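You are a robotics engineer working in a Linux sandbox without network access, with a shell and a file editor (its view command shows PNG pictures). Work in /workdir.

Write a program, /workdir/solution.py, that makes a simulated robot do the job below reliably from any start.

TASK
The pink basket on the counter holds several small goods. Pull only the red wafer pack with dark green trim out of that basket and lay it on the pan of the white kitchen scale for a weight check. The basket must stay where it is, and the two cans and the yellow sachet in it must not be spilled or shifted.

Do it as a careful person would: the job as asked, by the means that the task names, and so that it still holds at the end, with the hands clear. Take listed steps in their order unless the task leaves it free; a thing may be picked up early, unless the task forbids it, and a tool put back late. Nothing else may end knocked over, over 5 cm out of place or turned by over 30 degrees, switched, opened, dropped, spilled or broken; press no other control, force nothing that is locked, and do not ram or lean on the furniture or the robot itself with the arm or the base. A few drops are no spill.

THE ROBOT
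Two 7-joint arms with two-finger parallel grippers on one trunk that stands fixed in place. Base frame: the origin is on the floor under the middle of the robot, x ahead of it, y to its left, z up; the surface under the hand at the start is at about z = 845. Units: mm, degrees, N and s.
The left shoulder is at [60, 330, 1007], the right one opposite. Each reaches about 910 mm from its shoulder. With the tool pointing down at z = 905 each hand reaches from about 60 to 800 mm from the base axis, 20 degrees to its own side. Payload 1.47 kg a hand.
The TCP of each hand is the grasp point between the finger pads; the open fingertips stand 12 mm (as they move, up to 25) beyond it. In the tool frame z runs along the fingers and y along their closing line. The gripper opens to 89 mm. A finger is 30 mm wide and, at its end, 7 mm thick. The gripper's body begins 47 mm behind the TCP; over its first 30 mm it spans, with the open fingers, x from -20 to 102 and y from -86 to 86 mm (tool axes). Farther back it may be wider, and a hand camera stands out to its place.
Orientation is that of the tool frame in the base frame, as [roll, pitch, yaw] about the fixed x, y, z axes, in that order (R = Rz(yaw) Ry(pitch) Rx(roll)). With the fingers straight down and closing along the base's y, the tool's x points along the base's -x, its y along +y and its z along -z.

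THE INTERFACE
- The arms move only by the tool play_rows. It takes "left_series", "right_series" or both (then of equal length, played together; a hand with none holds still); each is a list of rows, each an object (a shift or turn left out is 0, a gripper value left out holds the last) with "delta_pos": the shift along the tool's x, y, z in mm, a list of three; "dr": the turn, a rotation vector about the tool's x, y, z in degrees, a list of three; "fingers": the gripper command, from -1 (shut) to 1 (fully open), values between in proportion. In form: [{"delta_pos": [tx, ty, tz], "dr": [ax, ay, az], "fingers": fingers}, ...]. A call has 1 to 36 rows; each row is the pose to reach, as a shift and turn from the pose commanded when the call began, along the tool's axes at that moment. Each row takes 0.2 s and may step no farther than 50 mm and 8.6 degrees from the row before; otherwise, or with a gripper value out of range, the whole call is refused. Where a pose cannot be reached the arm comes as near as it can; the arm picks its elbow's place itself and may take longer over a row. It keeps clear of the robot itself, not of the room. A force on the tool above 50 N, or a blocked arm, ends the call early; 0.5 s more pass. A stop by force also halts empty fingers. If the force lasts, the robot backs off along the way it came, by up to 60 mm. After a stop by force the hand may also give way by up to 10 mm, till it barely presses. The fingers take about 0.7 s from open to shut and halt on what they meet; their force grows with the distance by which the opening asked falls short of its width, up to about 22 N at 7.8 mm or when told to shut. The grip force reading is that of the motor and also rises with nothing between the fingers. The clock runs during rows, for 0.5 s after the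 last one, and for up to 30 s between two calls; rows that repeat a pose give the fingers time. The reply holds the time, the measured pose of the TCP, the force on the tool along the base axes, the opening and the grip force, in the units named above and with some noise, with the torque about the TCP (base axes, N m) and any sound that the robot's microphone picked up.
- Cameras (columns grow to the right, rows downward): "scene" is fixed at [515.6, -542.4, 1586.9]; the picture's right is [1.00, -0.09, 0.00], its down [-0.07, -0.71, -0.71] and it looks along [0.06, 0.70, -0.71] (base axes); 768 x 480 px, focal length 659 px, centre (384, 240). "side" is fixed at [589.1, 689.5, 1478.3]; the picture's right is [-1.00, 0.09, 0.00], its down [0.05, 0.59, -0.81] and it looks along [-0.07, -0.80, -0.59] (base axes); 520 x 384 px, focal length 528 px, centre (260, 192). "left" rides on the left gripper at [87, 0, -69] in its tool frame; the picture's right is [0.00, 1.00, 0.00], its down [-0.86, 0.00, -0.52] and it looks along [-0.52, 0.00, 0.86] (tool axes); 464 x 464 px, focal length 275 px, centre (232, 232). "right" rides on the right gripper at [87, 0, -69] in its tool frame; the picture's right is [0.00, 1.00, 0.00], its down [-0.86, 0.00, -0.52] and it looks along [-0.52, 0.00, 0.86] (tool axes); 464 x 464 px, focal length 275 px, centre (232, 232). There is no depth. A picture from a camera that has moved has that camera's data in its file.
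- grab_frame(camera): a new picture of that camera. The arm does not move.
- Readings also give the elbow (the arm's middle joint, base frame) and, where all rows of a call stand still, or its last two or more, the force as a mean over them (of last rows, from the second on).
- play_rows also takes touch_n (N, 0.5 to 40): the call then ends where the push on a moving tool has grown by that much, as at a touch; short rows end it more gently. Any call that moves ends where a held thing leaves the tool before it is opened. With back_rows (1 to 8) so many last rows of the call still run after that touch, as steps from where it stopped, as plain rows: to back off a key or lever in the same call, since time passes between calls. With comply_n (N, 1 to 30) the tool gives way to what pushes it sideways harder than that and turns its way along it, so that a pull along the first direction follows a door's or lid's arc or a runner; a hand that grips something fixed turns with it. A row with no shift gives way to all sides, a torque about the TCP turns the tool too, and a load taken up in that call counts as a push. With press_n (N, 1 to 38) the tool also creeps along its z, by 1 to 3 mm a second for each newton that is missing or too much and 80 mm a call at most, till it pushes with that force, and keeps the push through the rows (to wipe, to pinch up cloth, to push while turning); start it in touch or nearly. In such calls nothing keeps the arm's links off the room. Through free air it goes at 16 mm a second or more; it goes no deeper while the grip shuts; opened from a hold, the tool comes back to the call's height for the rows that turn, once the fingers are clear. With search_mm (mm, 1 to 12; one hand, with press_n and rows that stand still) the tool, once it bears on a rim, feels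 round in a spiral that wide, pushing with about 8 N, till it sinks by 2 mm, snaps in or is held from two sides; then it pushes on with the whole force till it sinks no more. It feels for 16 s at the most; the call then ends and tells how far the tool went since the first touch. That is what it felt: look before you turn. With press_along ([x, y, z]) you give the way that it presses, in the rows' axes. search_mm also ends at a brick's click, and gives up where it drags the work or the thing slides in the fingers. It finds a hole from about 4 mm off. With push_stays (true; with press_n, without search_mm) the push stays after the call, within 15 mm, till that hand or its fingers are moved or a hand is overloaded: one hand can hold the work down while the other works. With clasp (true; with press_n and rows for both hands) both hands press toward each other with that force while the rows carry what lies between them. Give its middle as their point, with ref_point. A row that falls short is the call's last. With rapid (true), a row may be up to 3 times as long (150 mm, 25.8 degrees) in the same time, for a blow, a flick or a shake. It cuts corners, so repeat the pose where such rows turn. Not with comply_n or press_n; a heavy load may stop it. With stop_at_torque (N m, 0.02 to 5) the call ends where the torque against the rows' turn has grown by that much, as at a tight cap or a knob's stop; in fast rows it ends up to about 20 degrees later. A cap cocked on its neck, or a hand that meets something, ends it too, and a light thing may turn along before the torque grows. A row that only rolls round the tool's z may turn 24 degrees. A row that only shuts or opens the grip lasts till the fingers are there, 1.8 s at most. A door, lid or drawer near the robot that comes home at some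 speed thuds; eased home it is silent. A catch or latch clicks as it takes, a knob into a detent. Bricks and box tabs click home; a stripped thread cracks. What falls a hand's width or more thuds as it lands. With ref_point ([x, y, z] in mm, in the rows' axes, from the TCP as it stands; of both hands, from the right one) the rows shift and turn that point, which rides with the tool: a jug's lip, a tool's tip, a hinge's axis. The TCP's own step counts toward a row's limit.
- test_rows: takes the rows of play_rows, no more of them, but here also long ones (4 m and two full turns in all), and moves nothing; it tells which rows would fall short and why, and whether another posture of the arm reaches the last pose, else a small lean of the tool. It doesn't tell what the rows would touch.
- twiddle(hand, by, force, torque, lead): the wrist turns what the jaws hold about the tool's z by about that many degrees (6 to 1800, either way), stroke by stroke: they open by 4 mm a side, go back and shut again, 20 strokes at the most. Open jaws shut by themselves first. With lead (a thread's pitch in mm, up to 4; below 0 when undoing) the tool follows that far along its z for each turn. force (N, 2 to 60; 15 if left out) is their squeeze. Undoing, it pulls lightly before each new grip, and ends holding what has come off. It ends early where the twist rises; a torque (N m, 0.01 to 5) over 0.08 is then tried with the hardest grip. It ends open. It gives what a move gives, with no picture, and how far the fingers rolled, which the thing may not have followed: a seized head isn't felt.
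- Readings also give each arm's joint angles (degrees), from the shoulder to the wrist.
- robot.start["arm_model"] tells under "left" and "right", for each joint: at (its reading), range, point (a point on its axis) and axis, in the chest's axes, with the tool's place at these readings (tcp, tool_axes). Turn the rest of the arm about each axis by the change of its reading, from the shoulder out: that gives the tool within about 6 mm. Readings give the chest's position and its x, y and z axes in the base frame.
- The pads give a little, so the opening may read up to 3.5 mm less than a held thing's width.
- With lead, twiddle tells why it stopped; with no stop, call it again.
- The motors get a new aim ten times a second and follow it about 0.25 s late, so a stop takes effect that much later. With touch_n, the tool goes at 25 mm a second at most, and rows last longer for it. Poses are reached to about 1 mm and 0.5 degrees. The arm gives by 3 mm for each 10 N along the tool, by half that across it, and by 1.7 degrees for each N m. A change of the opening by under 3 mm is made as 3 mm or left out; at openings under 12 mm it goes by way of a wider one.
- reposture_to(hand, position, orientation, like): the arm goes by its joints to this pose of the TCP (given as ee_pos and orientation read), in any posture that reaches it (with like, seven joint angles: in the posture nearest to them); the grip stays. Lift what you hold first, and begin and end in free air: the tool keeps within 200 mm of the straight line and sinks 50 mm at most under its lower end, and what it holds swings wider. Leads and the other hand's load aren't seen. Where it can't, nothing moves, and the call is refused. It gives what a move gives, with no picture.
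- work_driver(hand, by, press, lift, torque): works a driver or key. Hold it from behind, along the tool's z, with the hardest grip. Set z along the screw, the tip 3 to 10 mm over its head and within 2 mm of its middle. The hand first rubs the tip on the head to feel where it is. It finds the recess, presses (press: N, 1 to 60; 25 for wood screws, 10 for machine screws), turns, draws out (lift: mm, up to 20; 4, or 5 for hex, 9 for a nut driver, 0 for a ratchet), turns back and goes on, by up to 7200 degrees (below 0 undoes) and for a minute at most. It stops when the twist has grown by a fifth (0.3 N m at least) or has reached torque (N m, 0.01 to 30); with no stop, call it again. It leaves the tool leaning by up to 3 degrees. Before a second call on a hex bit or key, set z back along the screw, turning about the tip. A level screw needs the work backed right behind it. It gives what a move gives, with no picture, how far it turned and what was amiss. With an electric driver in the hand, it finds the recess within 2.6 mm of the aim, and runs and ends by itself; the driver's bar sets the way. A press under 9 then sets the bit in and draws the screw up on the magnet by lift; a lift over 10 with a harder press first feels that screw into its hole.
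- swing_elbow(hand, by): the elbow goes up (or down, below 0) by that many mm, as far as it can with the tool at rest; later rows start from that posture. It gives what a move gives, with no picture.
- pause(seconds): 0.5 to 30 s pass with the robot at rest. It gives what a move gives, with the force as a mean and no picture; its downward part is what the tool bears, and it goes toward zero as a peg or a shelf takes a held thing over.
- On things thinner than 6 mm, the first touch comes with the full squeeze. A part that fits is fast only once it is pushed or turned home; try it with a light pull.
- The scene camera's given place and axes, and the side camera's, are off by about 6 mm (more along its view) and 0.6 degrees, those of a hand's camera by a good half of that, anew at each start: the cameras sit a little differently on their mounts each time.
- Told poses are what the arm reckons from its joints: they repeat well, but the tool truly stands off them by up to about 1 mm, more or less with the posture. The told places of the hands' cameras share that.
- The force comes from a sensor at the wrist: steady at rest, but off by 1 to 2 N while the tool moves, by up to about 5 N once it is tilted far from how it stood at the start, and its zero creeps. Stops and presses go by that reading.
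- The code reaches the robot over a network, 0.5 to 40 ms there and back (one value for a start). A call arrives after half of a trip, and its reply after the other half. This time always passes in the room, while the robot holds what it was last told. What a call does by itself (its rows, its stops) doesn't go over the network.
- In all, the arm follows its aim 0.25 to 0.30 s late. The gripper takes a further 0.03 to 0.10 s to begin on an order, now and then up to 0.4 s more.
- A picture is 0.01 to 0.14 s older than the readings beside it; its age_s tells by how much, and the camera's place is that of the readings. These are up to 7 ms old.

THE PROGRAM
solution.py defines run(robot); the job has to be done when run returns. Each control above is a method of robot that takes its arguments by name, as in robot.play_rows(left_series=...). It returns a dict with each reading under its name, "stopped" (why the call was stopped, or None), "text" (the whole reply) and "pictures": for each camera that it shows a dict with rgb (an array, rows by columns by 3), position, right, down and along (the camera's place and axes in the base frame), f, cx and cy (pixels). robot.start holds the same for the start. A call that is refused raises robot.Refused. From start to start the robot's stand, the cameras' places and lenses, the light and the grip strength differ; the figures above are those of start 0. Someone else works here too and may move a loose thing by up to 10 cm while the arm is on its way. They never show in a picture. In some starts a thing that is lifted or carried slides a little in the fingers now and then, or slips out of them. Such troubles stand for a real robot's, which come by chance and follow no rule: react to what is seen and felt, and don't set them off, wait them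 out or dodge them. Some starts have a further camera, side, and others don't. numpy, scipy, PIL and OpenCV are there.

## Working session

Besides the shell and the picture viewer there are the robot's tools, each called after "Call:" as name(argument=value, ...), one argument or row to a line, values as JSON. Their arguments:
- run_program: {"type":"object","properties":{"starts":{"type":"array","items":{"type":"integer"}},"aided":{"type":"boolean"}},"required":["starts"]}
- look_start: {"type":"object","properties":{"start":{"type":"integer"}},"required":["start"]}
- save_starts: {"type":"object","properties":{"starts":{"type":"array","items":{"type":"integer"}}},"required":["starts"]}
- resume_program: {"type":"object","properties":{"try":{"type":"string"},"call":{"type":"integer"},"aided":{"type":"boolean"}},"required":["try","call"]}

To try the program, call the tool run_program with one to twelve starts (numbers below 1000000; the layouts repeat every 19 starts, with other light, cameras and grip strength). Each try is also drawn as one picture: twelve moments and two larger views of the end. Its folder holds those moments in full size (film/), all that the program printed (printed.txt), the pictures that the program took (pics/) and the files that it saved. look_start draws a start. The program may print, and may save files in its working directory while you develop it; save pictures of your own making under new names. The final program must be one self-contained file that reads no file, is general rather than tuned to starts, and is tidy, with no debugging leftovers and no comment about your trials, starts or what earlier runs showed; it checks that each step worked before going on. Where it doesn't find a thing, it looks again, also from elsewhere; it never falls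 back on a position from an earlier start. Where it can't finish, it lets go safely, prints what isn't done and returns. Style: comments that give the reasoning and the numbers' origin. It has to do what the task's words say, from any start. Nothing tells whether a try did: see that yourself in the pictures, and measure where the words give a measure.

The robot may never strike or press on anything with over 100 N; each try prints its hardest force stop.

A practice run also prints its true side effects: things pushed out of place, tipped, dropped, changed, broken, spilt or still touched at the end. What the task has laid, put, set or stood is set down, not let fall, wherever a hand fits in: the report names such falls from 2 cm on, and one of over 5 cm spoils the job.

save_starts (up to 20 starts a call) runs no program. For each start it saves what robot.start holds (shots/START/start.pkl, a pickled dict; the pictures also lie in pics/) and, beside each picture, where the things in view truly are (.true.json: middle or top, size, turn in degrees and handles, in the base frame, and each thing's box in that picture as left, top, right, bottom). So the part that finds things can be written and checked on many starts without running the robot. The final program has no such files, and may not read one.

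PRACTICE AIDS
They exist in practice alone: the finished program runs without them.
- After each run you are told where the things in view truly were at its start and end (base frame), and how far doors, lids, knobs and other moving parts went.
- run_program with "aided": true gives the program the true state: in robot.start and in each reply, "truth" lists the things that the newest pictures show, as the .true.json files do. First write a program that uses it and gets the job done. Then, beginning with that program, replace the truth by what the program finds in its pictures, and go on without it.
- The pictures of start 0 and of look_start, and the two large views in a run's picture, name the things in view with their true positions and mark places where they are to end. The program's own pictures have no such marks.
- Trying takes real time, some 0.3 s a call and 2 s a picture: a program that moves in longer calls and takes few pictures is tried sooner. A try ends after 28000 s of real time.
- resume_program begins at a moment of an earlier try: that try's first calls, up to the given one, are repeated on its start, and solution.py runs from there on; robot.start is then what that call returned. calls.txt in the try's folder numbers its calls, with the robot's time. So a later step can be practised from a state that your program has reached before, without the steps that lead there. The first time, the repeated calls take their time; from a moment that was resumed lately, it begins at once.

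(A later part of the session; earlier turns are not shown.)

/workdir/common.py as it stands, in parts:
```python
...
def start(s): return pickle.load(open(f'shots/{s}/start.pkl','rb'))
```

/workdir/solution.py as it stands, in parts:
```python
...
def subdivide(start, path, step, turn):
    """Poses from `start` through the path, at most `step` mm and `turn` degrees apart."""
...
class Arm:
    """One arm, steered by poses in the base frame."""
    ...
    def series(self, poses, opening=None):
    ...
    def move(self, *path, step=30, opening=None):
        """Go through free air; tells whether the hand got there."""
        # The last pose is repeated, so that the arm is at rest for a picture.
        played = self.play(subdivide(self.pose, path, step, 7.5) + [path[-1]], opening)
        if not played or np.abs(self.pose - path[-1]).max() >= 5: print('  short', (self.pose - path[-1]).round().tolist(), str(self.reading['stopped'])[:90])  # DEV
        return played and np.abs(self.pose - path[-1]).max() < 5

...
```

Call:
run_program(
  starts=[34,35,36,37,38,39,40,41,42,43,44,45],
)

```text
start 34: the program ran to its end; ended at 84 s after 109 calls; force stops 0; side effects: none; picture: runs/023_start34/film.png
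truly, at the start (base frame, mm): wafer pack middle [505.0, 18.0, 859.0], turned -90.0 degrees; kitchen scale pan top [773.0, -50.0, 863.0], turned -90.0 degrees; liver spread can middle [455.0, 110.0, 867.0], turned -90.0 degrees; mango drink sachet middle [505.0, -88.0, 853.0], turned -90.0 degrees; meat loaf can middle [560.0, 113.0, 891.0], turned -90.0 degrees; pink basket middle [505.0, 0.0, 879.0], turned -90.0 degrees; refill bottle cap middle [700.0, 225.0, 1033.0], turned -90.0 degrees; fish sauce cap middle [690.0, -230.0, 1011.0], turned -50.0 degrees; soy sauce cap middle [680.0, -315.0, 1033.0], turned -160.0 degrees; empty refill bottle middle [700.0, 225.0, 942.0], turned -90.0 degrees; fish sauce bottle middle [690.0, -230.0, 930.0], turned -50.0 degrees; soy sauce bottle middle [680.0, -315.0, 942.0], turned -160.0 degrees; kitchen scale tare button middle [669.0, -105.0, 864.0], slid to -0.0 (shut 0.0, open 2.0); soy sauce cap middle [695.0, -400.0, 1033.0], turned 70.0 degrees
truly, at the end (base frame, mm): wafer pack middle [768.0, -48.0, 872.0]; kitchen scale pan top [773.0, -50.0, 863.0], turned -90.0 degrees; liver spread can middle [455.0, 110.0, 867.0], turned -90.0 degrees; mango drink sachet middle [505.0, -88.0, 853.0], turned -90.0 degrees; meat loaf can middle [560.0, 113.0, 891.0], turned -90.0 degrees; pink basket middle [505.0, 0.0, 879.0], turned -90.0 degrees; fish sauce cap middle [690.0, -230.0, 1011.0], turned -50.0 degrees; kitchen scale middle [755.0, -50.0, 854.0], turned -90.0 degrees; kitchen scale tare button middle [669.0, -105.0, 864.0], slid to -0.0 (shut 0.0, open 2.0); fish sauce bottle middle [690.0, -230.0, 930.0], turned -50.0 degrees; soy sauce cap middle [680.0, -315.0, 1033.0], turned -160.0 degrees; sponge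 middle [860.0, -185.0, 861.0], turned 0.0 degrees; refill bottle cap middle [700.0, 225.0, 1033.0], turned -90.0 degrees; rice scoop middle [770.0, 110.0, 866.0], turned 2.0 degrees; tuna can middle [810.0, -295.0, 893.0], turned -165.0 degrees; soy sauce bottle middle [680.0, -315.0, 942.0], turned -160.0 degrees
truly, parts that move: kitchen scale tare button slides from 0 (shut) to 2 (open) mm: -0 at the start, -0 to -0 on the way, -0 at the end; left counter cupboard door turns from 0 (shut) to 108 (open) degrees: 0 at the start, 0 to 0 on the way, 0 at the end
Basket at [501.0, 1.0, 910.0], turned 90 degrees; scale at [750.0, -48.0, 860.0], turned -0 degrees.
Wafer pack at [502.0, 19.0, 856.0], turned -90 degrees.
  grasp (0.5, [502.0, 13.0, 876.0, 90.0, 20.0, 0.0], 80)
  recheck [ 0.9 -0.2  0. ] turn 1 score 0.88
  recheck [0.2 0.1 0. ] turn 1 score 0.88
  touched True height 878.2 planned 875.8
  held? area 14747 shift 0 match 0.93
  held? area 7804 shift 0 match 1.00
  short [41.0, 50.0, -1.0, -18.0, -7.0, -0.0] None
  short [289.0, 154.0, 2.0, -3.0, 0.0, 0.0] None
  short [405.0, 175.0, 1.0, -7.0, -0.0, 0.0] None
  short [271.0, 73.0, 2.0, -11.0, -1.0, 0.0] None
  short [301.0, 222.0, 39.0, 6.0, -0.0, 0.0] None
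  short [490.0, 160.0, -89.0, -18.0, -1.0, 0.0] None
  short [287.0, 145.0, -88.0, -3.0, -1.0, -0.0] None
Not done: the wafer pack is not laid on the pan (the wafer pack was not found).

start 35: the program ran to its end; ended at 77 s after 58 calls; force stops 0; side effects: none; picture: runs/023_start35/film.png
truly, at the start (base frame, mm): wafer pack middle [505.0, 18.0, 859.0], turned -90.0 degrees; kitchen scale pan top [773.0, -50.0, 863.0], turned -90.0 degrees; liver spread can middle [455.0, 110.0, 867.0], turned -90.0 degrees; mango drink sachet middle [505.0, -88.0, 853.0], turned -90.0 degrees; meat loaf can middle [560.0, 113.0, 891.0], turned -90.0 degrees; pink basket middle [505.0, 0.0, 879.0], turned -90.0 degrees; fish sauce cap middle [690.0, -230.0, 1011.0], turned -50.0 degrees; refill bottle cap middle [700.0, 225.0, 1033.0], turned -90.0 degrees; soy sauce cap middle [680.0, -315.0, 1033.0], turned -160.0 degrees; fish sauce bottle middle [690.0, -230.0, 930.0], turned -50.0 degrees; kitchen scale tare button middle [669.0, -105.0, 864.0], slid to -0.0 (shut 0.0, open 2.0); soy sauce bottle middle [680.0, -315.0, 942.0], turned -160.0 degrees; empty refill bottle middle [700.0, 225.0, 942.0], turned -90.0 degrees; soy sauce cap middle [695.0, -400.0, 1033.0], turned 70.0 degrees
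truly, at the end (base frame, mm): wafer pack middle [766.0, -50.0, 872.0]; kitchen scale pan top [773.0, -50.0, 863.0], turned -90.0 degrees; liver spread can middle [455.0, 110.0, 867.0], turned -90.0 degrees; mango drink sachet middle [505.0, -88.0, 853.0], turned -90.0 degrees; meat loaf can middle [560.0, 113.0, 891.0], turned -90.0 degrees; pink basket middle [505.0, 0.0, 879.0], turned -90.0 degrees; fish sauce cap middle [690.0, -230.0, 1011.0], turned -50.0 degrees; kitchen scale tare button middle [669.0, -105.0, 864.0], slid to -0.0 (shut 0.0, open 2.0); kitchen scale middle [755.0, -50.0, 854.0], turned -90.0 degrees; fish sauce bottle middle [690.0, -230.0, 930.0], turned -50.0 degrees; refill bottle cap middle [700.0, 225.0, 1033.0], turned -90.0 degrees; rice scoop middle [770.0, 110.0, 866.0], turned 2.0 degrees; soy sauce cap middle [680.0, -315.0, 1033.0], turned -160.0 degrees; empty refill bottle middle [700.0, 225.0, 942.0], turned -90.0 degrees; sponge middle [860.0, -185.0, 861.0], turned 0.0 degrees; soy sauce bottle middle [680.0, -315.0, 942.0], turned -160.0 degrees
truly, parts that move: kitchen scale tare button slides from 0 (shut) to 2 (open) mm: -0 at the start, -0 to -0 on the way, -0 at the end; left counter cupboard door turns from 0 (shut) to 108 (open) degrees: 0 at the start, 0 to 0 on the way, 0 at the end
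Basket at [502.0, -2.0, 914.0], turned 90 degrees; scale at [751.0, -51.0, 864.0], turned 0 degrees.
Wafer pack at [502.0, 15.0, 861.0], turned -89 degrees.
  grasp (0.5, [502.0, 21.0, 880.0, -89.0, 20.0, 0.0], 80)
  recheck [ 2. -1.  0.] turn 0 score 0.86
  recheck [-0.  -1.4 -0. ] turn 2 score 0.70
  touched True height 878.4 planned 880.0
  held? area 6338 shift 0 match 0.91
  held? area 8158 shift 0 match 0.99
Wafer pack at [764.0, -52.0, 875.0], turned 2 degrees.
Done: the wafer pack lies on the pan of the scale.

start 36: the program ran to its end; ended at 79 s after 58 calls; force stops 0; side effects: none; picture: runs/023_start36/film.png
truly, at the start (base frame, mm): wafer pack middle [505.0, 18.0, 859.0], turned -90.0 degrees; kitchen scale pan top [773.0, -50.0, 863.0], turned -90.0 degrees; liver spread can middle [455.0, 110.0, 867.0], turned -90.0 degrees; mango drink sachet middle [505.0, -88.0, 853.0], turned -90.0 degrees; meat loaf can middle [560.0, 113.0, 891.0], turned -90.0 degrees; pink basket middle [505.0, 0.0, 879.0], turned -90.0 degrees; refill bottle cap middle [700.0, 225.0, 1033.0], turned -90.0 degrees; empty refill bottle middle [700.0, 225.0, 942.0], turned -90.0 degrees; fish sauce cap middle [690.0, -230.0, 1011.0], turned -50.0 degrees; soy sauce cap middle [680.0, -315.0, 1033.0], turned -160.0 degrees; credit slip middle [700.0, 322.0, 846.0], its own corners [[635.0, 286.0, 845.0], [762.0, 282.0, 845.0], [765.0, 358.0, 845.0], [638.0, 362.0, 845.0]], 100% lying open; fish sauce bottle middle [690.0, -230.0, 930.0], turned -50.0 degrees; soy sauce bottle middle [680.0, -315.0, 942.0], turned -160.0 degrees; kitchen scale tare button middle [669.0, -105.0, 864.0], slid to -0.0 (shut 0.0, open 2.0); soy sauce cap middle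 [695.0, -400.0, 1033.0], turned 70.0 degrees; coin middle [675.0, 440.0, 846.0], turned -90.0 degrees
truly, at the end (base frame, mm): wafer pack middle [771.0, -46.0, 872.0]; kitchen scale pan top [773.0, -50.0, 863.0], turned -90.0 degrees; liver spread can middle [455.0, 110.0, 867.0], turned -90.0 degrees; mango drink sachet middle [505.0, -88.0, 853.0], turned -90.0 degrees; meat loaf can middle [560.0, 113.0, 891.0], turned -90.0 degrees; pink basket middle [505.0, 0.0, 879.0], turned -90.0 degrees; fish sauce cap middle [690.0, -230.0, 1011.0], turned -50.0 degrees; kitchen scale tare button middle [669.0, -105.0, 864.0], slid to -0.0 (shut 0.0, open 2.0); kitchen scale middle [755.0, -50.0, 854.0], turned -90.0 degrees; fish sauce bottle middle [690.0, -230.0, 930.0], turned -50.0 degrees; refill bottle cap middle [700.0, 225.0, 1033.0], turned -90.0 degrees; rice scoop middle [770.0, 110.0, 866.0], turned 2.0 degrees; soy sauce cap middle [680.0, -315.0, 1033.0], turned -160.0 degrees; empty refill bottle middle [700.0, 225.0, 942.0], turned -90.0 degrees; sponge middle [860.0, -185.0, 861.0], turned 0.0 degrees; soy sauce bottle middle [680.0, -315.0, 942.0], turned -160.0 degrees
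truly, parts that move: kitchen scale tare button slides from 0 (shut) to 2 (open) mm: -0 at the start, -0 to -0 on the way, -0 at the end; left counter cupboard door turns from 0 (shut) to 108 (open) degrees: 0 at the start, 0 to 0 on the way, 0 at the end
Basket at [505.0, 1.0, 913.0], turned 90 degrees; scale at [753.0, -48.0, 863.0], turned -0 degrees.
Wafer pack at [506.0, 18.0, 860.0], turned -90 degrees.
  grasp (0.5, [506.0, 13.0, 879.0, 90.0, 20.0, 0.0], 80)
  recheck [0.4 1.9 0. ] turn 0 score 0.93
  recheck [ 1.4 -0.6  0. ] turn 0 score 0.94
  touched True height 878.6 planned 879.5
  held? area 13115 shift 0 match 0.93
  held? area 7884 shift 1 match 0.98
Wafer pack at [771.0, -45.0, 875.0], turned -2 degrees.
Done: the wafer pack lies on the pan of the scale.

start 37: the program ran to its end; ended at 79 s after 58 calls; force stops 0; side effects: none; picture: runs/023_start37/film.png
truly, at the start (base frame, mm): wafer pack middle [505.0, 18.0, 859.0], turned -90.0 degrees; kitchen scale pan top [773.0, -50.0, 863.0], turned -90.0 degrees; liver spread can middle [455.0, 110.0, 867.0], turned -90.0 degrees; mango drink sachet middle [505.0, -88.0, 853.0], turned -90.0 degrees; meat loaf can middle [560.0, 113.0, 891.0], turned -90.0 degrees; pink basket middle [505.0, 0.0, 879.0], turned -90.0 degrees; fish sauce cap middle [690.0, -230.0, 1011.0], turned -50.0 degrees; refill bottle cap middle [700.0, 225.0, 1033.0], turned -90.0 degrees; soy sauce cap middle [680.0, -315.0, 1033.0], turned -160.0 degrees; fish sauce bottle middle [690.0, -230.0, 930.0], turned -50.0 degrees; kitchen scale tare button middle [669.0, -105.0, 864.0], slid to -0.0 (shut 0.0, open 2.0); empty refill bottle middle [700.0, 225.0, 942.0], turned -90.0 degrees;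 soy sauce bottle middle [680.0, -315.0, 942.0], turned -160.0 degrees; soy sauce cap middle [695.0, -400.0, 1033.0], turned 70.0 degrees
truly, at the end (base frame, mm): wafer pack middle [771.0, -51.0, 872.0]; kitchen scale pan top [773.0, -50.0, 863.0], turned -90.0 degrees; liver spread can middle [455.0, 110.0, 867.0], turned -90.0 degrees; mango drink sachet middle [505.0, -88.0, 853.0], turned -90.0 degrees; meat loaf can middle [560.0, 113.0, 891.0], turned -90.0 degrees; pink basket middle [505.0, 0.0, 879.0], turned -90.0 degrees; fish sauce cap middle [690.0, -230.0, 1011.0], turned -50.0 degrees; kitchen scale tare button middle [669.0, -105.0, 864.0], slid to -0.0 (shut 0.0, open 2.0); kitchen scale middle [755.0, -50.0, 854.0], turned -90.0 degrees; fish sauce bottle middle [690.0, -230.0, 930.0], turned -50.0 degrees; refill bottle cap middle [700.0, 225.0, 1033.0], turned -90.0 degrees; rice scoop middle [770.0, 110.0, 866.0], turned 2.0 degrees; soy sauce cap middle [680.0, -315.0, 1033.0], turned -160.0 degrees; empty refill bottle middle [700.0, 225.0, 942.0], turned -90.0 degrees; sponge middle [860.0, -185.0, 861.0], turned 0.0 degrees; soy sauce bottle middle [680.0, -315.0, 942.0], turned -160.0 degrees
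truly, parts that move: kitchen scale tare button slides from 0 (shut) to 2 (open) mm: -0 at the start, -0 to -0 on the way, -0 at the end; left counter cupboard door turns from 0 (shut) to 108 (open) degrees: 0 at the start, 0 to 0 on the way, 0 at the end
Basket at [504.0, -1.0, 914.0], turned 90 degrees; scale at [755.0, -50.0, 864.0], turned 0 degrees.
Wafer pack at [505.0, 16.0, 860.0], turned 90 degrees.
  grasp (0.6, [505.0, 22.0, 880.0, -90.0, 20.0, 0.0], 80)
  recheck [-0.2 -1.2 -0. ] turn 1 score 0.82
  recheck [0.  0.2 0. ] turn 0 score 0.74
  touched True height 878.6 planned 880.4
  held? area 5359 shift 0 match 0.89
  held? area 6906 shift 0 match 1.00
Wafer pack at [770.0, -51.0, 876.0], turned 3 degrees.
Done: the wafer pack lies on the pan of the scale.

start 38: the program ran to its end; ended at 80 s after 60 calls; force stops 0; side effects: none; picture: runs/023_start38/film.png
truly, at the start (base frame, mm): wafer pack middle [505.0, 68.0, 859.0], turned -90.0 degrees; kitchen scale pan top [773.0, 0.0, 863.0], turned -90.0 degrees; liver spread can middle [455.0, 160.0, 867.0], turned -90.0 degrees; mango drink sachet middle [505.0, -38.0, 853.0], turned -90.0 degrees; meat loaf can middle [560.0, 163.0, 891.0], turned -90.0 degrees; pink basket middle [505.0, 50.0, 879.0], turned -90.0 degrees; refill bottle cap middle [700.0, 275.0, 1033.0], turned -90.0 degrees; fish sauce cap middle [690.0, -180.0, 1011.0], turned -50.0 degrees; soy sauce cap middle [680.0, -265.0, 1033.0], turned -160.0 degrees; empty refill bottle middle [700.0, 275.0, 942.0], turned -90.0 degrees; fish sauce bottle middle [690.0, -180.0, 930.0], turned -50.0 degrees; soy sauce cap middle [695.0, -350.0, 1033.0], turned 70.0 degrees; kitchen scale tare button middle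 [669.0, -55.0, 864.0], slid to -0.0 (shut 0.0, open 2.0); soy sauce bottle middle [680.0, -265.0, 942.0], turned -160.0 degrees
truly, at the end (base frame, mm): wafer pack middle [772.0, 0.0, 872.0]; kitchen scale pan top [773.0, 0.0, 863.0], turned -90.0 degrees; liver spread can middle [455.0, 160.0, 867.0], turned -90.0 degrees; mango drink sachet middle [505.0, -38.0, 853.0], turned -90.0 degrees; meat loaf can middle [560.0, 163.0, 891.0], turned -90.0 degrees; pink basket middle [505.0, 50.0, 879.0], turned -90.0 degrees; fish sauce cap middle [690.0, -180.0, 1011.0], turned -50.0 degrees; kitchen scale tare button middle [669.0, -55.0, 864.0], slid to -0.0 (shut 0.0, open 2.0); kitchen scale middle [755.0, 0.0, 854.0], turned -90.0 degrees; fish sauce bottle middle [690.0, -180.0, 930.0], turned -50.0 degrees; refill bottle cap middle [700.0, 275.0, 1033.0], turned -90.0 degrees; rice scoop middle [770.0, 160.0, 866.0], turned 2.0 degrees; soy sauce cap middle [680.0, -265.0, 1033.0], turned -160.0 degrees; empty refill bottle middle [700.0, 275.0, 942.0], turned -90.0 degrees; sponge middle [860.0, -135.0, 861.0], turned 0.0 degrees; soy sauce bottle middle [680.0, -265.0, 942.0], turned -160.0 degrees
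truly, parts that move: kitchen scale tare button slides from 0 (shut) to 2 (open) mm: -0 at the start, -0 to -0 on the way, -0 at the end; left counter cupboard door turns from 0 (shut) to 108 (open) degrees: 0 at the start, 0 to 0 on the way, 0 at the end
Basket at [504.0, 51.0, 913.0], turned 90 degrees; scale at [754.0, 1.0, 863.0], turned 0 degrees.
Wafer pack at [505.0, 68.0, 860.0], turned -89 degrees.
  grasp (0.8, [505.0, 73.0, 879.0, -89.0, 20.0, 0.0], 80)
  recheck [ 0.5 -0.4  0. ] turn 0 score 0.83
  recheck [-0.  -0.5 -0. ] turn 0 score 0.70
  touched True height 878.5 planned 879.4
  held? area 4676 shift -1 match 0.83
  held? area 8351 shift 0 match 0.99
Wafer pack at [772.0, 1.0, 874.0], turned 2 degrees.
Done: the wafer pack lies on the pan of the scale.

start 39: the program ran to its end; ended at 77 s after 54 calls; force stops 0; side effects: none; picture: runs/023_start39/film.png
truly, at the start (base frame, mm): wafer pack middle [455.0, 18.0, 859.0], turned -90.0 degrees; kitchen scale pan top [723.0, -50.0, 863.0], turned -90.0 degrees; liver spread can middle [405.0, 110.0, 867.0], turned -90.0 degrees; mango drink sachet middle [455.0, -88.0, 853.0], turned -90.0 degrees; meat loaf can middle [510.0, 113.0, 891.0], turned -90.0 degrees; pink basket middle [455.0, 0.0, 879.0], turned -90.0 degrees; fish sauce cap middle [640.0, -230.0, 1011.0], turned -50.0 degrees; soy sauce cap middle [630.0, -315.0, 1033.0], turned -160.0 degrees; fish sauce bottle middle [640.0, -230.0, 930.0], turned -50.0 degrees; soy sauce bottle middle [630.0, -315.0, 942.0], turned -160.0 degrees; soy sauce cap middle [645.0, -400.0, 1033.0], turned 70.0 degrees; kitchen scale tare button middle [619.0, -105.0, 864.0], slid to -0.0 (shut 0.0, open 2.0); refill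 bottle cap middle [650.0, 225.0, 1033.0], turned -90.0 degrees; soy sauce bottle middle [645.0, -400.0, 942.0], turned 70.0 degrees; soy sauce cap middle [635.0, -480.0, 1033.0], turned 25.0 degrees; soy sauce bottle middle [635.0, -480.0, 942.0], turned 25.0 degrees
truly, at the end (base frame, mm): wafer pack middle [718.0, -53.0, 872.0]; kitchen scale pan top [723.0, -50.0, 863.0], turned -90.0 degrees; liver spread can middle [405.0, 110.0, 867.0], turned -90.0 degrees; mango drink sachet middle [455.0, -88.0, 853.0], turned -90.0 degrees; meat loaf can middle [510.0, 113.0, 891.0], turned -90.0 degrees; pink basket middle [455.0, 0.0, 879.0], turned -90.0 degrees; fish sauce cap middle [640.0, -230.0, 1011.0], turned -50.0 degrees; kitchen scale tare button middle [619.0, -105.0, 864.0], slid to -0.0 (shut 0.0, open 2.0); kitchen scale middle [705.0, -50.0, 854.0], turned -90.0 degrees; fish sauce bottle middle [640.0, -230.0, 930.0], turned -50.0 degrees; refill bottle cap middle [650.0, 225.0, 1033.0], turned -90.0 degrees; rice scoop middle [720.0, 110.0, 866.0], turned 2.0 degrees; soy sauce cap middle [630.0, -315.0, 1033.0], turned -160.0 degrees; empty refill bottle middle [650.0, 225.0, 942.0], turned -90.0 degrees; sponge middle [810.0, -185.0, 861.0], turned 0.0 degrees; soy sauce bottle middle [630.0, -315.0, 942.0], turned -160.0 degrees
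truly, parts that move: kitchen scale tare button slides from 0 (shut) to 2 (open) mm: -0 at the start, -0 to -0 on the way, -0 at the end; left counter cupboard door turns from 0 (shut) to 108 (open) degrees: 0 at the start, 0 to 0 on the way, 0 at the end
Basket at [453.0, -2.0, 914.0], turned 91 degrees; scale at [702.0, -50.0, 864.0], turned 1 degrees.
Wafer pack at [454.0, 15.0, 861.0], turned 91 degrees.
  grasp (0.4, [454.0, 21.0, 880.0, -89.0, 20.0, 0.0], 80)
  recheck [ 2.6 -1.1  0. ] turn 0 score 0.73
  recheck [ 0.4 -0.4  0. ] turn 0 score 0.68
  touched True height 878.5 planned 879.8
  held? area 3056 shift 0 match 0.83
  held? area 7634 shift 0 match 1.00
Wafer pack at [718.0, -54.0, 875.0], turned 4 degrees.
Done: the wafer pack lies on the pan of the scale.

start 40: the program ran to its end; ended at 79 s after 58 calls; force stops 0; side effects: none; picture: runs/023_start40/film.png
truly, at the start (base frame, mm): wafer pack middle [505.0, 18.0, 859.0], turned -90.0 degrees; kitchen scale pan top [773.0, -50.0, 863.0], turned -90.0 degrees; liver spread can middle [455.0, 110.0, 867.0], turned -90.0 degrees; mango drink sachet middle [505.0, -88.0, 853.0], turned -90.0 degrees; meat loaf can middle [560.0, 113.0, 891.0], turned -90.0 degrees; pink basket middle [505.0, 0.0, 879.0], turned -90.0 degrees; refill bottle cap middle [700.0, 225.0, 1033.0], turned -90.0 degrees; fish sauce cap middle [690.0, -230.0, 1011.0], turned -50.0 degrees; soy sauce cap middle [680.0, -315.0, 1033.0], turned -160.0 degrees; empty refill bottle middle [700.0, 225.0, 942.0], turned -90.0 degrees; fish sauce bottle middle [690.0, -230.0, 930.0], turned -50.0 degrees; kitchen scale tare button middle [669.0, -105.0, 864.0], slid to -0.0 (shut 0.0, open 2.0);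 soy sauce bottle middle [680.0, -315.0, 942.0], turned -160.0 degrees; soy sauce cap middle [695.0, -400.0, 1033.0], turned 70.0 degrees
truly, at the end (base frame, mm): wafer pack middle [769.0, -55.0, 872.0]; kitchen scale pan top [773.0, -50.0, 863.0], turned -90.0 degrees; liver spread can middle [455.0, 110.0, 867.0], turned -90.0 degrees; mango drink sachet middle [505.0, -88.0, 853.0], turned -90.0 degrees; meat loaf can middle [560.0, 113.0, 891.0], turned -90.0 degrees; pink basket middle [505.0, 0.0, 879.0], turned -90.0 degrees; fish sauce cap middle [690.0, -230.0, 1011.0], turned -50.0 degrees; kitchen scale tare button middle [669.0, -105.0, 864.0], slid to -0.0 (shut 0.0, open 2.0); kitchen scale middle [755.0, -50.0, 854.0], turned -90.0 degrees; fish sauce bottle middle [690.0, -230.0, 930.0], turned -50.0 degrees; refill bottle cap middle [700.0, 225.0, 1033.0], turned -90.0 degrees; rice scoop middle [770.0, 110.0, 866.0], turned 2.0 degrees; soy sauce cap middle [680.0, -315.0, 1033.0], turned -160.0 degrees; empty refill bottle middle [700.0, 225.0, 942.0], turned -90.0 degrees; sponge middle [860.0, -185.0, 861.0], turned 0.0 degrees; soy sauce bottle middle [680.0, -315.0, 942.0], turned -160.0 degrees
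truly, parts that move: kitchen scale tare button slides from 0 (shut) to 2 (open) mm: -0 at the start, -0 to -0 on the way, -0 at the end; left counter cupboard door turns from 0 (shut) to 108 (open) degrees: 0 at the start, 0 to 0 on the way, 0 at the end
Basket at [504.0, -2.0, 913.0], turned 90 degrees; scale at [754.0, -52.0, 863.0], turned -0 degrees.
Wafer pack at [505.0, 15.0, 860.0], turned -90 degrees.
  grasp (0.5, [505.0, 20.0, 879.0, -90.0, 20.0, 0.0], 80)
  recheck [ 1.7 -0.3  0. ] turn 0 score 0.78
  recheck [ 0.3 -0.4  0. ] turn 0 score 0.69
  touched True height 878.2 planned 879.4
  held? area 4841 shift 0 match 0.85
  held? area 7298 shift 0 match 0.96
Wafer pack at [769.0, -58.0, 876.0], turned 1 degrees.
Done: the wafer pack lies on the pan of the scale.

start 41: the program ran to its end; ended at 77 s after 60 calls; force stops 0; side effects: none; picture: runs/023_start41/film.png
truly, at the start (base frame, mm): wafer pack middle [505.0, 68.0, 859.0], turned -90.0 degrees; kitchen scale pan top [773.0, 0.0, 863.0], turned -90.0 degrees; liver spread can middle [455.0, 160.0, 867.0], turned -90.0 degrees; mango drink sachet middle [505.0, -38.0, 853.0], turned -90.0 degrees; meat loaf can middle [560.0, 163.0, 891.0], turned -90.0 degrees; pink basket middle [505.0, 50.0, 879.0], turned -90.0 degrees; fish sauce cap middle [690.0, -180.0, 1011.0], turned -50.0 degrees; soy sauce cap middle [680.0, -265.0, 1033.0], turned -160.0 degrees; soy sauce bottle middle [680.0, -265.0, 942.0], turned -160.0 degrees; fish sauce bottle middle [690.0, -180.0, 930.0], turned -50.0 degrees; refill bottle cap middle [700.0, 275.0, 1033.0], turned -90.0 degrees; soy sauce cap middle [695.0, -350.0, 1033.0], turned 70.0 degrees; kitchen scale tare button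 middle [669.0, -55.0, 864.0], slid to -0.0 (shut 0.0, open 2.0); soy sauce bottle middle [695.0, -350.0, 942.0], turned 70.0 degrees; soy sauce cap middle [685.0, -430.0, 1033.0], turned 25.0 degrees; empty refill bottle middle [700.0, 275.0, 942.0], turned -90.0 degrees
truly, at the end (base frame, mm): wafer pack middle [775.0, -1.0, 872.0]; kitchen scale pan top [773.0, 0.0, 863.0], turned -90.0 degrees; liver spread can middle [455.0, 160.0, 867.0], turned -90.0 degrees; mango drink sachet middle [505.0, -38.0, 853.0], turned -90.0 degrees; meat loaf can middle [560.0, 163.0, 891.0], turned -90.0 degrees; pink basket middle [505.0, 50.0, 879.0], turned -90.0 degrees; fish sauce cap middle [690.0, -180.0, 1011.0], turned -50.0 degrees; kitchen scale tare button middle [669.0, -55.0, 864.0], slid to -0.0 (shut 0.0, open 2.0); kitchen scale middle [755.0, 0.0, 854.0], turned -90.0 degrees; fish sauce bottle middle [690.0, -180.0, 930.0], turned -50.0 degrees; refill bottle cap middle [700.0, 275.0, 1033.0], turned -90.0 degrees; rice scoop middle [770.0, 160.0, 866.0], turned 2.0 degrees; soy sauce cap middle [680.0, -265.0, 1033.0], turned -160.0 degrees; empty refill bottle middle [700.0, 275.0, 942.0], turned -90.0 degrees; soy sauce bottle middle [680.0, -265.0, 942.0], turned -160.0 degrees; sponge middle [860.0, -135.0, 861.0], turned 0.0 degrees
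truly, parts that move: kitchen scale tare button slides from 0 (shut) to 2 (open) mm: -0 at the start, -0 to -0 on the way, -0 at the end
Basket at [505.0, 49.0, 913.0], turned 90 degrees; scale at [753.0, -0.0, 863.0], turned -0 degrees.
Wafer pack at [506.0, 66.0, 858.0], turned -90 degrees.
  grasp (0.9, [506.0, 60.0, 879.0, 90.0, 20.0, 0.0], 80)
  recheck [0.3 1.4 0. ] turn 0 score 0.97
  recheck [ 0.6 -0.5  0. ] turn 0 score 0.93
  touched True height 878.3 planned 879.4
  held? area 14310 shift 0 match 0.94
  held? area 9723 shift 0 match 0.98
Wafer pack at [775.0, -2.0, 874.0], turned -1 degrees.
Done: the wafer pack lies on the pan of the scale.

start 42: the program ran to its end; ended at 76 s after 54 calls; force stops 0; side effects: none; picture: runs/023_start42/film.png
truly, at the start (base frame, mm): wafer pack middle [455.0, 18.0, 859.0], turned -90.0 degrees; kitchen scale pan top [723.0, -50.0, 863.0], turned -90.0 degrees; liver spread can middle [405.0, 110.0, 867.0], turned -90.0 degrees; mango drink sachet middle [455.0, -88.0, 853.0], turned -90.0 degrees; meat loaf can middle [510.0, 113.0, 891.0], turned -90.0 degrees; pink basket middle [455.0, 0.0, 879.0], turned -90.0 degrees; fish sauce cap middle [640.0, -230.0, 1011.0], turned -50.0 degrees; refill bottle cap middle [650.0, 225.0, 1033.0], turned -90.0 degrees; soy sauce cap middle [630.0, -315.0, 1033.0], turned -160.0 degrees; fish sauce bottle middle [640.0, -230.0, 930.0], turned -50.0 degrees; soy sauce bottle middle [630.0, -315.0, 942.0], turned -160.0 degrees; empty refill bottle middle [650.0, 225.0, 942.0], turned -90.0 degrees; kitchen scale tare button middle [619.0, -105.0, 864.0], slid to -0.0 (shut 0.0, open 2.0); soy sauce cap middle [645.0, -400.0, 1033.0], turned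 70.0 degrees; soy sauce bottle middle [645.0, -400.0, 942.0], turned 70.0 degrees; soy sauce cap middle [635.0, -480.0, 1033.0], turned 25.0 degrees
truly, at the end (base frame, mm): wafer pack middle [719.0, -51.0, 872.0]; kitchen scale pan top [723.0, -50.0, 863.0], turned -90.0 degrees; liver spread can middle [405.0, 110.0, 867.0], turned -90.0 degrees; mango drink sachet middle [455.0, -88.0, 853.0], turned -90.0 degrees; meat loaf can middle [510.0, 113.0, 891.0], turned -90.0 degrees; pink basket middle [455.0, 0.0, 879.0], turned -90.0 degrees; fish sauce cap middle [640.0, -230.0, 1011.0], turned -50.0 degrees; kitchen scale tare button middle [619.0, -105.0, 864.0], slid to -0.0 (shut 0.0, open 2.0); kitchen scale middle [705.0, -50.0, 854.0], turned -90.0 degrees; fish sauce bottle middle [640.0, -230.0, 930.0], turned -50.0 degrees; refill bottle cap middle [650.0, 225.0, 1033.0], turned -90.0 degrees; rice scoop middle [720.0, 110.0, 866.0], turned 2.0 degrees; soy sauce cap middle [630.0, -315.0, 1033.0], turned -160.0 degrees; empty refill bottle middle [650.0, 225.0, 942.0], turned -90.0 degrees; sponge middle [810.0, -185.0, 861.0], turned 0.0 degrees; soy sauce bottle middle [630.0, -315.0, 942.0], turned -160.0 degrees
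truly, parts that move: kitchen scale tare button slides from 0 (shut) to 2 (open) mm: -0 at the start, -0 to -0 on the way, -0 at the end; left counter cupboard door turns from 0 (shut) to 108 (open) degrees: 0 at the start, 0 to 0 on the way, 0 at the end
Basket at [456.0, -2.0, 913.0], turned 90 degrees; scale at [705.0, -52.0, 863.0], turned -0 degrees.
Wafer pack at [456.0, 15.0, 860.0], turned -90 degrees.
  grasp (0.5, [456.0, 21.0, 879.0, -90.0, 20.0, 0.0], 80)
  recheck [ 0.2 -2.8  0. ] turn 0 score 0.83
  recheck [ 0.3 -0.2  0. ] turn 0 score 0.75
  touched True height 878.0 planned 879.2
  held? area 6778 shift 0 match 0.90
  held? area 8440 shift 1 match 0.97
Wafer pack at [721.0, -53.0, 876.0], turned 4 degrees.
Done: the wafer pack lies on the pan of the scale.

start 43: the program ran to its end; ended at 93 s after 70 calls; force stops 0; side effects: none; picture: runs/023_start43/film.png
truly, at the start (base frame, mm): wafer pack middle [505.0, 18.0, 859.0], turned -90.0 degrees; kitchen scale pan top [773.0, -50.0, 863.0], turned -90.0 degrees; liver spread can middle [455.0, 110.0, 867.0], turned -90.0 degrees; mango drink sachet middle [505.0, -88.0, 853.0], turned -90.0 degrees; meat loaf can middle [560.0, 113.0, 891.0], turned -90.0 degrees; pink basket middle [505.0, 0.0, 879.0], turned -90.0 degrees; fish sauce cap middle [690.0, -230.0, 1011.0], turned -50.0 degrees; soy sauce cap middle [680.0, -315.0, 1033.0], turned -160.0 degrees; refill bottle cap middle [700.0, 225.0, 1033.0], turned -90.0 degrees; fish sauce bottle middle [690.0, -230.0, 930.0], turned -50.0 degrees; soy sauce bottle middle [680.0, -315.0, 942.0], turned -160.0 degrees; soy sauce cap middle [695.0, -400.0, 1033.0], turned 70.0 degrees; kitchen scale tare button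 middle [669.0, -105.0, 864.0], slid to -0.0 (shut 0.0, open 2.0); empty refill bottle middle [700.0, 225.0, 942.0], turned -90.0 degrees
truly, at the end (base frame, mm): wafer pack middle [773.0, -49.0, 872.0]; kitchen scale pan top [773.0, -50.0, 863.0], turned -90.0 degrees; liver spread can middle [455.0, 110.0, 867.0], turned -90.0 degrees; mango drink sachet middle [505.0, -88.0, 853.0], turned -90.0 degrees; meat loaf can middle [560.0, 113.0, 891.0], turned -90.0 degrees; pink basket middle [505.0, 0.0, 879.0], turned -90.0 degrees; fish sauce cap middle [690.0, -230.0, 1011.0], turned -50.0 degrees; kitchen scale tare button middle [669.0, -105.0, 864.0], slid to -0.0 (shut 0.0, open 2.0); kitchen scale middle [755.0, -50.0, 854.0], turned -90.0 degrees; fish sauce bottle middle [690.0, -230.0, 930.0], turned -50.0 degrees; refill bottle cap middle [700.0, 225.0, 1033.0], turned -90.0 degrees; rice scoop middle [770.0, 110.0, 866.0], turned 2.0 degrees; soy sauce cap middle [680.0, -315.0, 1033.0], turned -160.0 degrees; empty refill bottle middle [700.0, 225.0, 942.0], turned -90.0 degrees; sponge middle [860.0, -185.0, 861.0], turned 0.0 degrees; soy sauce bottle middle [680.0, -315.0, 942.0], turned -160.0 degrees
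truly, parts that move: kitchen scale tare button slides from 0 (shut) to 2 (open) mm: -0 at the start, -0 to -0 on the way, -0 at the end
Basket at [504.0, -2.0, 914.0], turned 90 degrees; scale at [754.0, -51.0, 864.0], turned -0 degrees.
Wafer pack at [505.0, 15.0, 858.0], turned -90 degrees.
  grasp (0.6, [505.0, 21.0, 880.0, -90.0, 20.0, 0.0], 80)
  recheck [30.5  6.4  0.7] turn 0 score 0.56
The pack is not where it was.
Wafer pack at [535.0, 22.0, 861.0], turned 90 degrees.
  grasp (1.8, [534.0, 17.0, 880.0, 82.0, 20.0, 0.0], 80)
  recheck [ 0.1 -0.2 -0. ] turn 0 score 0.89
  recheck [ 1.9 -0.5 -0. ] turn 0 score 0.87
  touched True height 878.3 planned 880.4
  held? area 10578 shift 0 match 0.93
  held? area 8454 shift 0 match 1.00
Wafer pack at [774.0, -51.0, 874.0], turned 4 degrees.
Done: the wafer pack lies on the pan of the scale.

start 44: the program ran to its end; ended at 82 s after 66 calls; force stops 0; side effects: none; picture: runs/023_start44/film.png
truly, at the start (base frame, mm): wafer pack middle [505.0, 68.0, 859.0], turned -90.0 degrees; kitchen scale pan top [773.0, 0.0, 863.0], turned -90.0 degrees; liver spread can middle [455.0, 160.0, 867.0], turned -90.0 degrees; mango drink sachet middle [505.0, -38.0, 853.0], turned -90.0 degrees; meat loaf can middle [560.0, 163.0, 891.0], turned -90.0 degrees; pink basket middle [505.0, 50.0, 879.0], turned -90.0 degrees; refill bottle cap middle [700.0, 275.0, 1033.0], turned -90.0 degrees; fish sauce cap middle [690.0, -180.0, 1011.0], turned -50.0 degrees; empty refill bottle middle [700.0, 275.0, 942.0], turned -90.0 degrees; soy sauce cap middle [680.0, -265.0, 1033.0], turned -160.0 degrees; fish sauce bottle middle [690.0, -180.0, 930.0], turned -50.0 degrees; soy sauce bottle middle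 [680.0, -265.0, 942.0], turned -160.0 degrees; soy sauce cap middle [695.0, -350.0, 1033.0], turned 70.0 degrees; kitchen scale tare button middle [669.0, -55.0, 864.0], slid to -0.0 (shut 0.0, open 2.0); credit slip middle [700.0, 372.0, 846.0], its own corners [[635.0, 336.0, 845.0], [762.0, 332.0, 845.0], [765.0, 408.0, 845.0], [638.0, 412.0, 845.0]], 100% lying open; soy sauce bottle middle [695.0, -350.0, 942.0], turned 70.0 degrees
truly, at the end (base frame, mm): wafer pack middle [760.0, -1.0, 872.0]; kitchen scale pan top [773.0, 0.0, 863.0], turned -90.0 degrees; liver spread can middle [455.0, 160.0, 867.0], turned -90.0 degrees; mango drink sachet middle [505.0, -38.0, 853.0], turned -90.0 degrees; meat loaf can middle [560.0, 163.0, 891.0], turned -90.0 degrees; pink basket middle [505.0, 50.0, 879.0], turned -90.0 degrees; fish sauce cap middle [690.0, -180.0, 1011.0], turned -50.0 degrees; kitchen scale tare button middle [669.0, -55.0, 864.0], slid to -0.0 (shut 0.0, open 2.0); kitchen scale middle [755.0, 0.0, 854.0], turned -90.0 degrees; fish sauce bottle middle [690.0, -180.0, 930.0], turned -50.0 degrees; soy sauce cap middle [680.0, -265.0, 1033.0], turned -160.0 degrees; refill bottle cap middle [700.0, 275.0, 1033.0], turned -90.0 degrees; rice scoop middle [770.0, 160.0, 866.0], turned 2.0 degrees; soy sauce bottle middle [680.0, -265.0, 942.0], turned -160.0 degrees; empty refill bottle middle [700.0, 275.0, 942.0], turned -90.0 degrees; sponge middle [860.0, -135.0, 861.0], turned 0.0 degrees
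truly, parts that move: kitchen scale tare button slides from 0 (shut) to 2 (open) mm: -0 at the start, -0 to -0 on the way, -0 at the end; left counter cupboard door turns from 0 (shut) to 108 (open) degrees: 0 at the start, 0 to 0 on the way, 0 at the end
Basket at [505.0, 48.0, 914.0], turned 90 degrees; scale at [756.0, -1.0, 864.0], turned 0 degrees.
Wafer pack at [506.0, 65.0, 860.0], turned -89 degrees.
  grasp (0.8, [506.0, 71.0, 880.0, -89.0, 20.0, 0.0], 80)
  recheck [ 0.9 -1.9  0. ] turn 0 score 0.86
  recheck [-0.2 -0.1 -0. ] turn 0 score 0.78
  touched True height 878.3 planned 879.8
  held? area 5666 shift 0 match 0.91
  short [-112.0, 31.0, 55.0, -0.0, -0.0, 0.0] stopped in row 29 (right hand): the held thing left the tool; the commanded pose is now th
  held? area 3772 shift 0 match 0.99
  held? area 6423 shift 0 match 1.00
Wafer pack at [762.0, -4.0, 876.0], turned 1 degrees.
Done: the wafer pack lies on the pan of the scale.

start 45: the program ran to its end; ended at 79 s after 55 calls; force stops 0; side effects: none; picture: runs/023_start45/film.png
truly, at the start (base frame, mm): wafer pack middle [455.0, 18.0, 859.0], turned -90.0 degrees; kitchen scale pan top [723.0, -50.0, 863.0], turned -90.0 degrees; liver spread can middle [405.0, 110.0, 867.0], turned -90.0 degrees; mango drink sachet middle [455.0, -88.0, 853.0], turned -90.0 degrees; meat loaf can middle [510.0, 113.0, 891.0], turned -90.0 degrees; pink basket middle [455.0, 0.0, 879.0], turned -90.0 degrees; refill bottle cap middle [650.0, 225.0, 1033.0], turned -90.0 degrees; fish sauce cap middle [640.0, -230.0, 1011.0], turned -50.0 degrees; soy sauce cap middle [630.0, -315.0, 1033.0], turned -160.0 degrees; empty refill bottle middle [650.0, 225.0, 942.0], turned -90.0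 degrees; fish sauce bottle middle [640.0, -230.0, 930.0], turned -50.0 degrees; soy sauce bottle middle [630.0, -315.0, 942.0], turned -160.0 degrees; soy sauce cap middle [645.0, -400.0, 1033.0], turned 70.0 degrees; kitchen scale tare button middle [619.0, -105.0, 864.0], slid to -0.0 (shut 0.0, open 2.0); rice scoop middle [720.0, 110.0, 866.0], turned 2.0 degrees; credit slip middle [650.0, 322.0, 846.0], its own corners [[585.0, 286.0, 845.0], [712.0, 282.0, 845.0], [715.0, 358.0, 845.0], [588.0, 362.0, 845.0]], 100% lying open
truly, at the end (base frame, mm): wafer pack middle [717.0, -51.0, 872.0]; kitchen scale pan top [723.0, -50.0, 863.0], turned -90.0 degrees; liver spread can middle [405.0, 110.0, 867.0], turned -90.0 degrees; mango drink sachet middle [455.0, -88.0, 853.0], turned -90.0 degrees; meat loaf can middle [510.0, 113.0, 891.0], turned -90.0 degrees; pink basket middle [455.0, 0.0, 879.0], turned -90.0 degrees; fish sauce cap middle [640.0, -230.0, 1011.0], turned -50.0 degrees; kitchen scale tare button middle [619.0, -105.0, 864.0], slid to -0.0 (shut 0.0, open 2.0); kitchen scale middle [705.0, -50.0, 854.0], turned -90.0 degrees; fish sauce bottle middle [640.0, -230.0, 930.0], turned -50.0 degrees; refill bottle cap middle [650.0, 225.0, 1033.0], turned -90.0 degrees; rice scoop middle [720.0, 110.0, 866.0], turned 2.0 degrees; soy sauce cap middle [630.0, -315.0, 1033.0], turned -160.0 degrees; empty refill bottle middle [650.0, 225.0, 942.0], turned -90.0 degrees; sponge middle [810.0, -185.0, 861.0], turned 0.0 degrees; soy sauce bottle middle [630.0, -315.0, 942.0], turned -160.0 degrees
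truly, parts that move: kitchen scale tare button slides from 0 (shut) to 2 (open) mm: -0 at the start, -0 to -0 on the way, -0 at the end; left counter cupboard door turns from 0 (shut) to 108 (open) degrees: 0 at the start, 0 to 0 on the way, 0 at the end
Basket at [452.0, -2.0, 912.0], turned 90 degrees; scale at [700.0, -51.0, 862.0], turned 0 degrees.
Wafer pack at [452.0, 15.0, 859.0], turned -90 degrees.
  grasp (0.5, [452.0, 21.0, 878.0, -90.0, 20.0, 0.0], 80)
  recheck [ 1.  -0.2  0. ] turn 1 score 0.85
  recheck [ 0.6 -0.2  0. ] turn 0 score 0.71
  touched True height 877.8 planned 878.3
  short [-0.0, -0.0, -29.0, 0.0, -0.0, 0.0] stopped in row 5 (right hand): the held thing left the tool; the commanded pose is now the
  held? area 4541 shift 0 match 0.97
  held? area 8098 shift 0 match 0.96
Wafer pack at [714.0, -53.0, 875.0], turned 3 degrees.
Done: the wafer pack lies on the pan of the scale.
```

View /workdir/runs/023_start34/film.png

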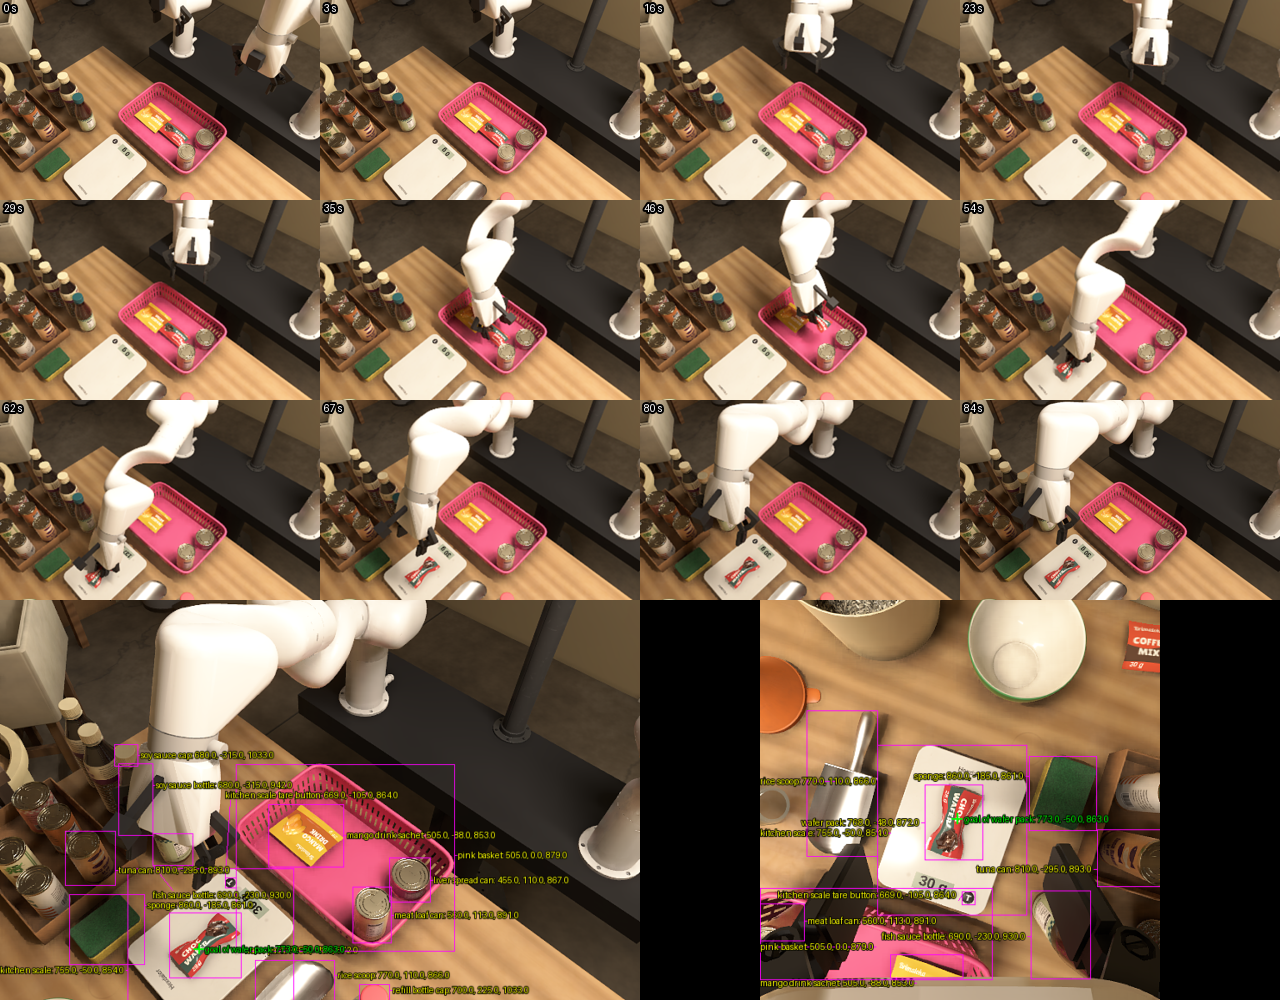

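```bash
cd /workdir && cat runs/023_start34/calls.txt | awk '{printf "%s:%s:%s ", $1,$2,substr($4,1,1)}'
```

```text
1:2.8:p 2:3.4:g 3:4.2:t 4:10.2:p 5:10.2:g 6:11.9:p 7:12.0:g 8:12.1:t 9:14.4:p 10:14.5:g 11:15.7:p 12:17.4:p 13:17.5:g 14:23.1:t 15:24.6:p 16:24.6:g 17:26.2:p 18:26.3:g 19:28.8:t 20:28.9:t 21:28.9:t 22:28.9:t 23:30.4:t 24:33.3:p 25:33.3:g 26:34.8:p 27:36.7:p 28:36.7:g 29:38.3:p 30:39.4:p 31:40.4:p 32:41.5:p 33:43.7:p 34:44.6:p 35:44.6:g 36:45.6:p 37:45.6:g 38:46.1:g 39:46.5:t 40:54.3:p 41:55.6:p 42:56.6:p 43:56.6:g 44:57.6:p 45:57.6:g 46:58.2:g 47:58.6:t 48:61.9:p 49:62.8:p 50:64.0:p 51:64.0:t 52:67.0:p 53:68.0:p 54:68.0:t 55:69.8:p 56:69.8:g 57:71.6:p 58:71.6:g 59:74.5:t 60:74.6:t 61:74.6:t 62:74.6:t 63:74.7:t 64:74.7:t 65:74.7:t 66:75.8:p 67:75.8:t 68:75.9:t 69:75.9:t 70:75.9:t 71:76.0:t 72:76.0:t 73:76.0:t 74:76.8:p 75:76.8:t 76:76.8:t 77:76.9:t 78:76.9:t 79:76.9:t 80:77.0:t 81:77.0:t 82:77.8:p 83:77.8:t 84:77.8:t 85:77.8:t 86:77.9:t 87:77.9:t 88:77.9:t 89:78.0:t 90:79.1:p 91:80.1:p 92:80.1:t 93:80.1:t 94:80.1:t 95:80.2:t 96:80.2:t 97:80.2:t 98:80.2:t 99:81.0:p 100:81.0:t 101:81.1:t 102:81.1:t 103:81.1:t 104:81.1:t 105:81.2:t 106:81.2:t 107:82.0:p 108:82.9:p 109:83.7:p 
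```

```bash
cd /workdir && cp solution.py sol_v2.py && cat >> solution.py <<'E'


def run(robot):
    print(robot.start['text'][:300], robot.start['right_joint angles'], robot.start['right_elbow'])
    arm = Arm(robot, 'right')
    p = arm.pose; print(p.round())
    for to in ([600, -120, p[2], 25, 31, 0], [690, -100, p[2], 22, 31, 0], [650, -60, p[2]-20, 10, 31, 0]):
        print(robot.test_rows(**arm.series(subdivide(p, [np.array(to, float)], 150, 40)))['text'][:700])
    arm.move(np.array([600, -120, p[2], 25, 31, 0.]))
    print(arm.reading['text'][:600], arm.reading['right_joint angles'], arm.reading['right_elbow'])
E
```

```text
(no output)
```

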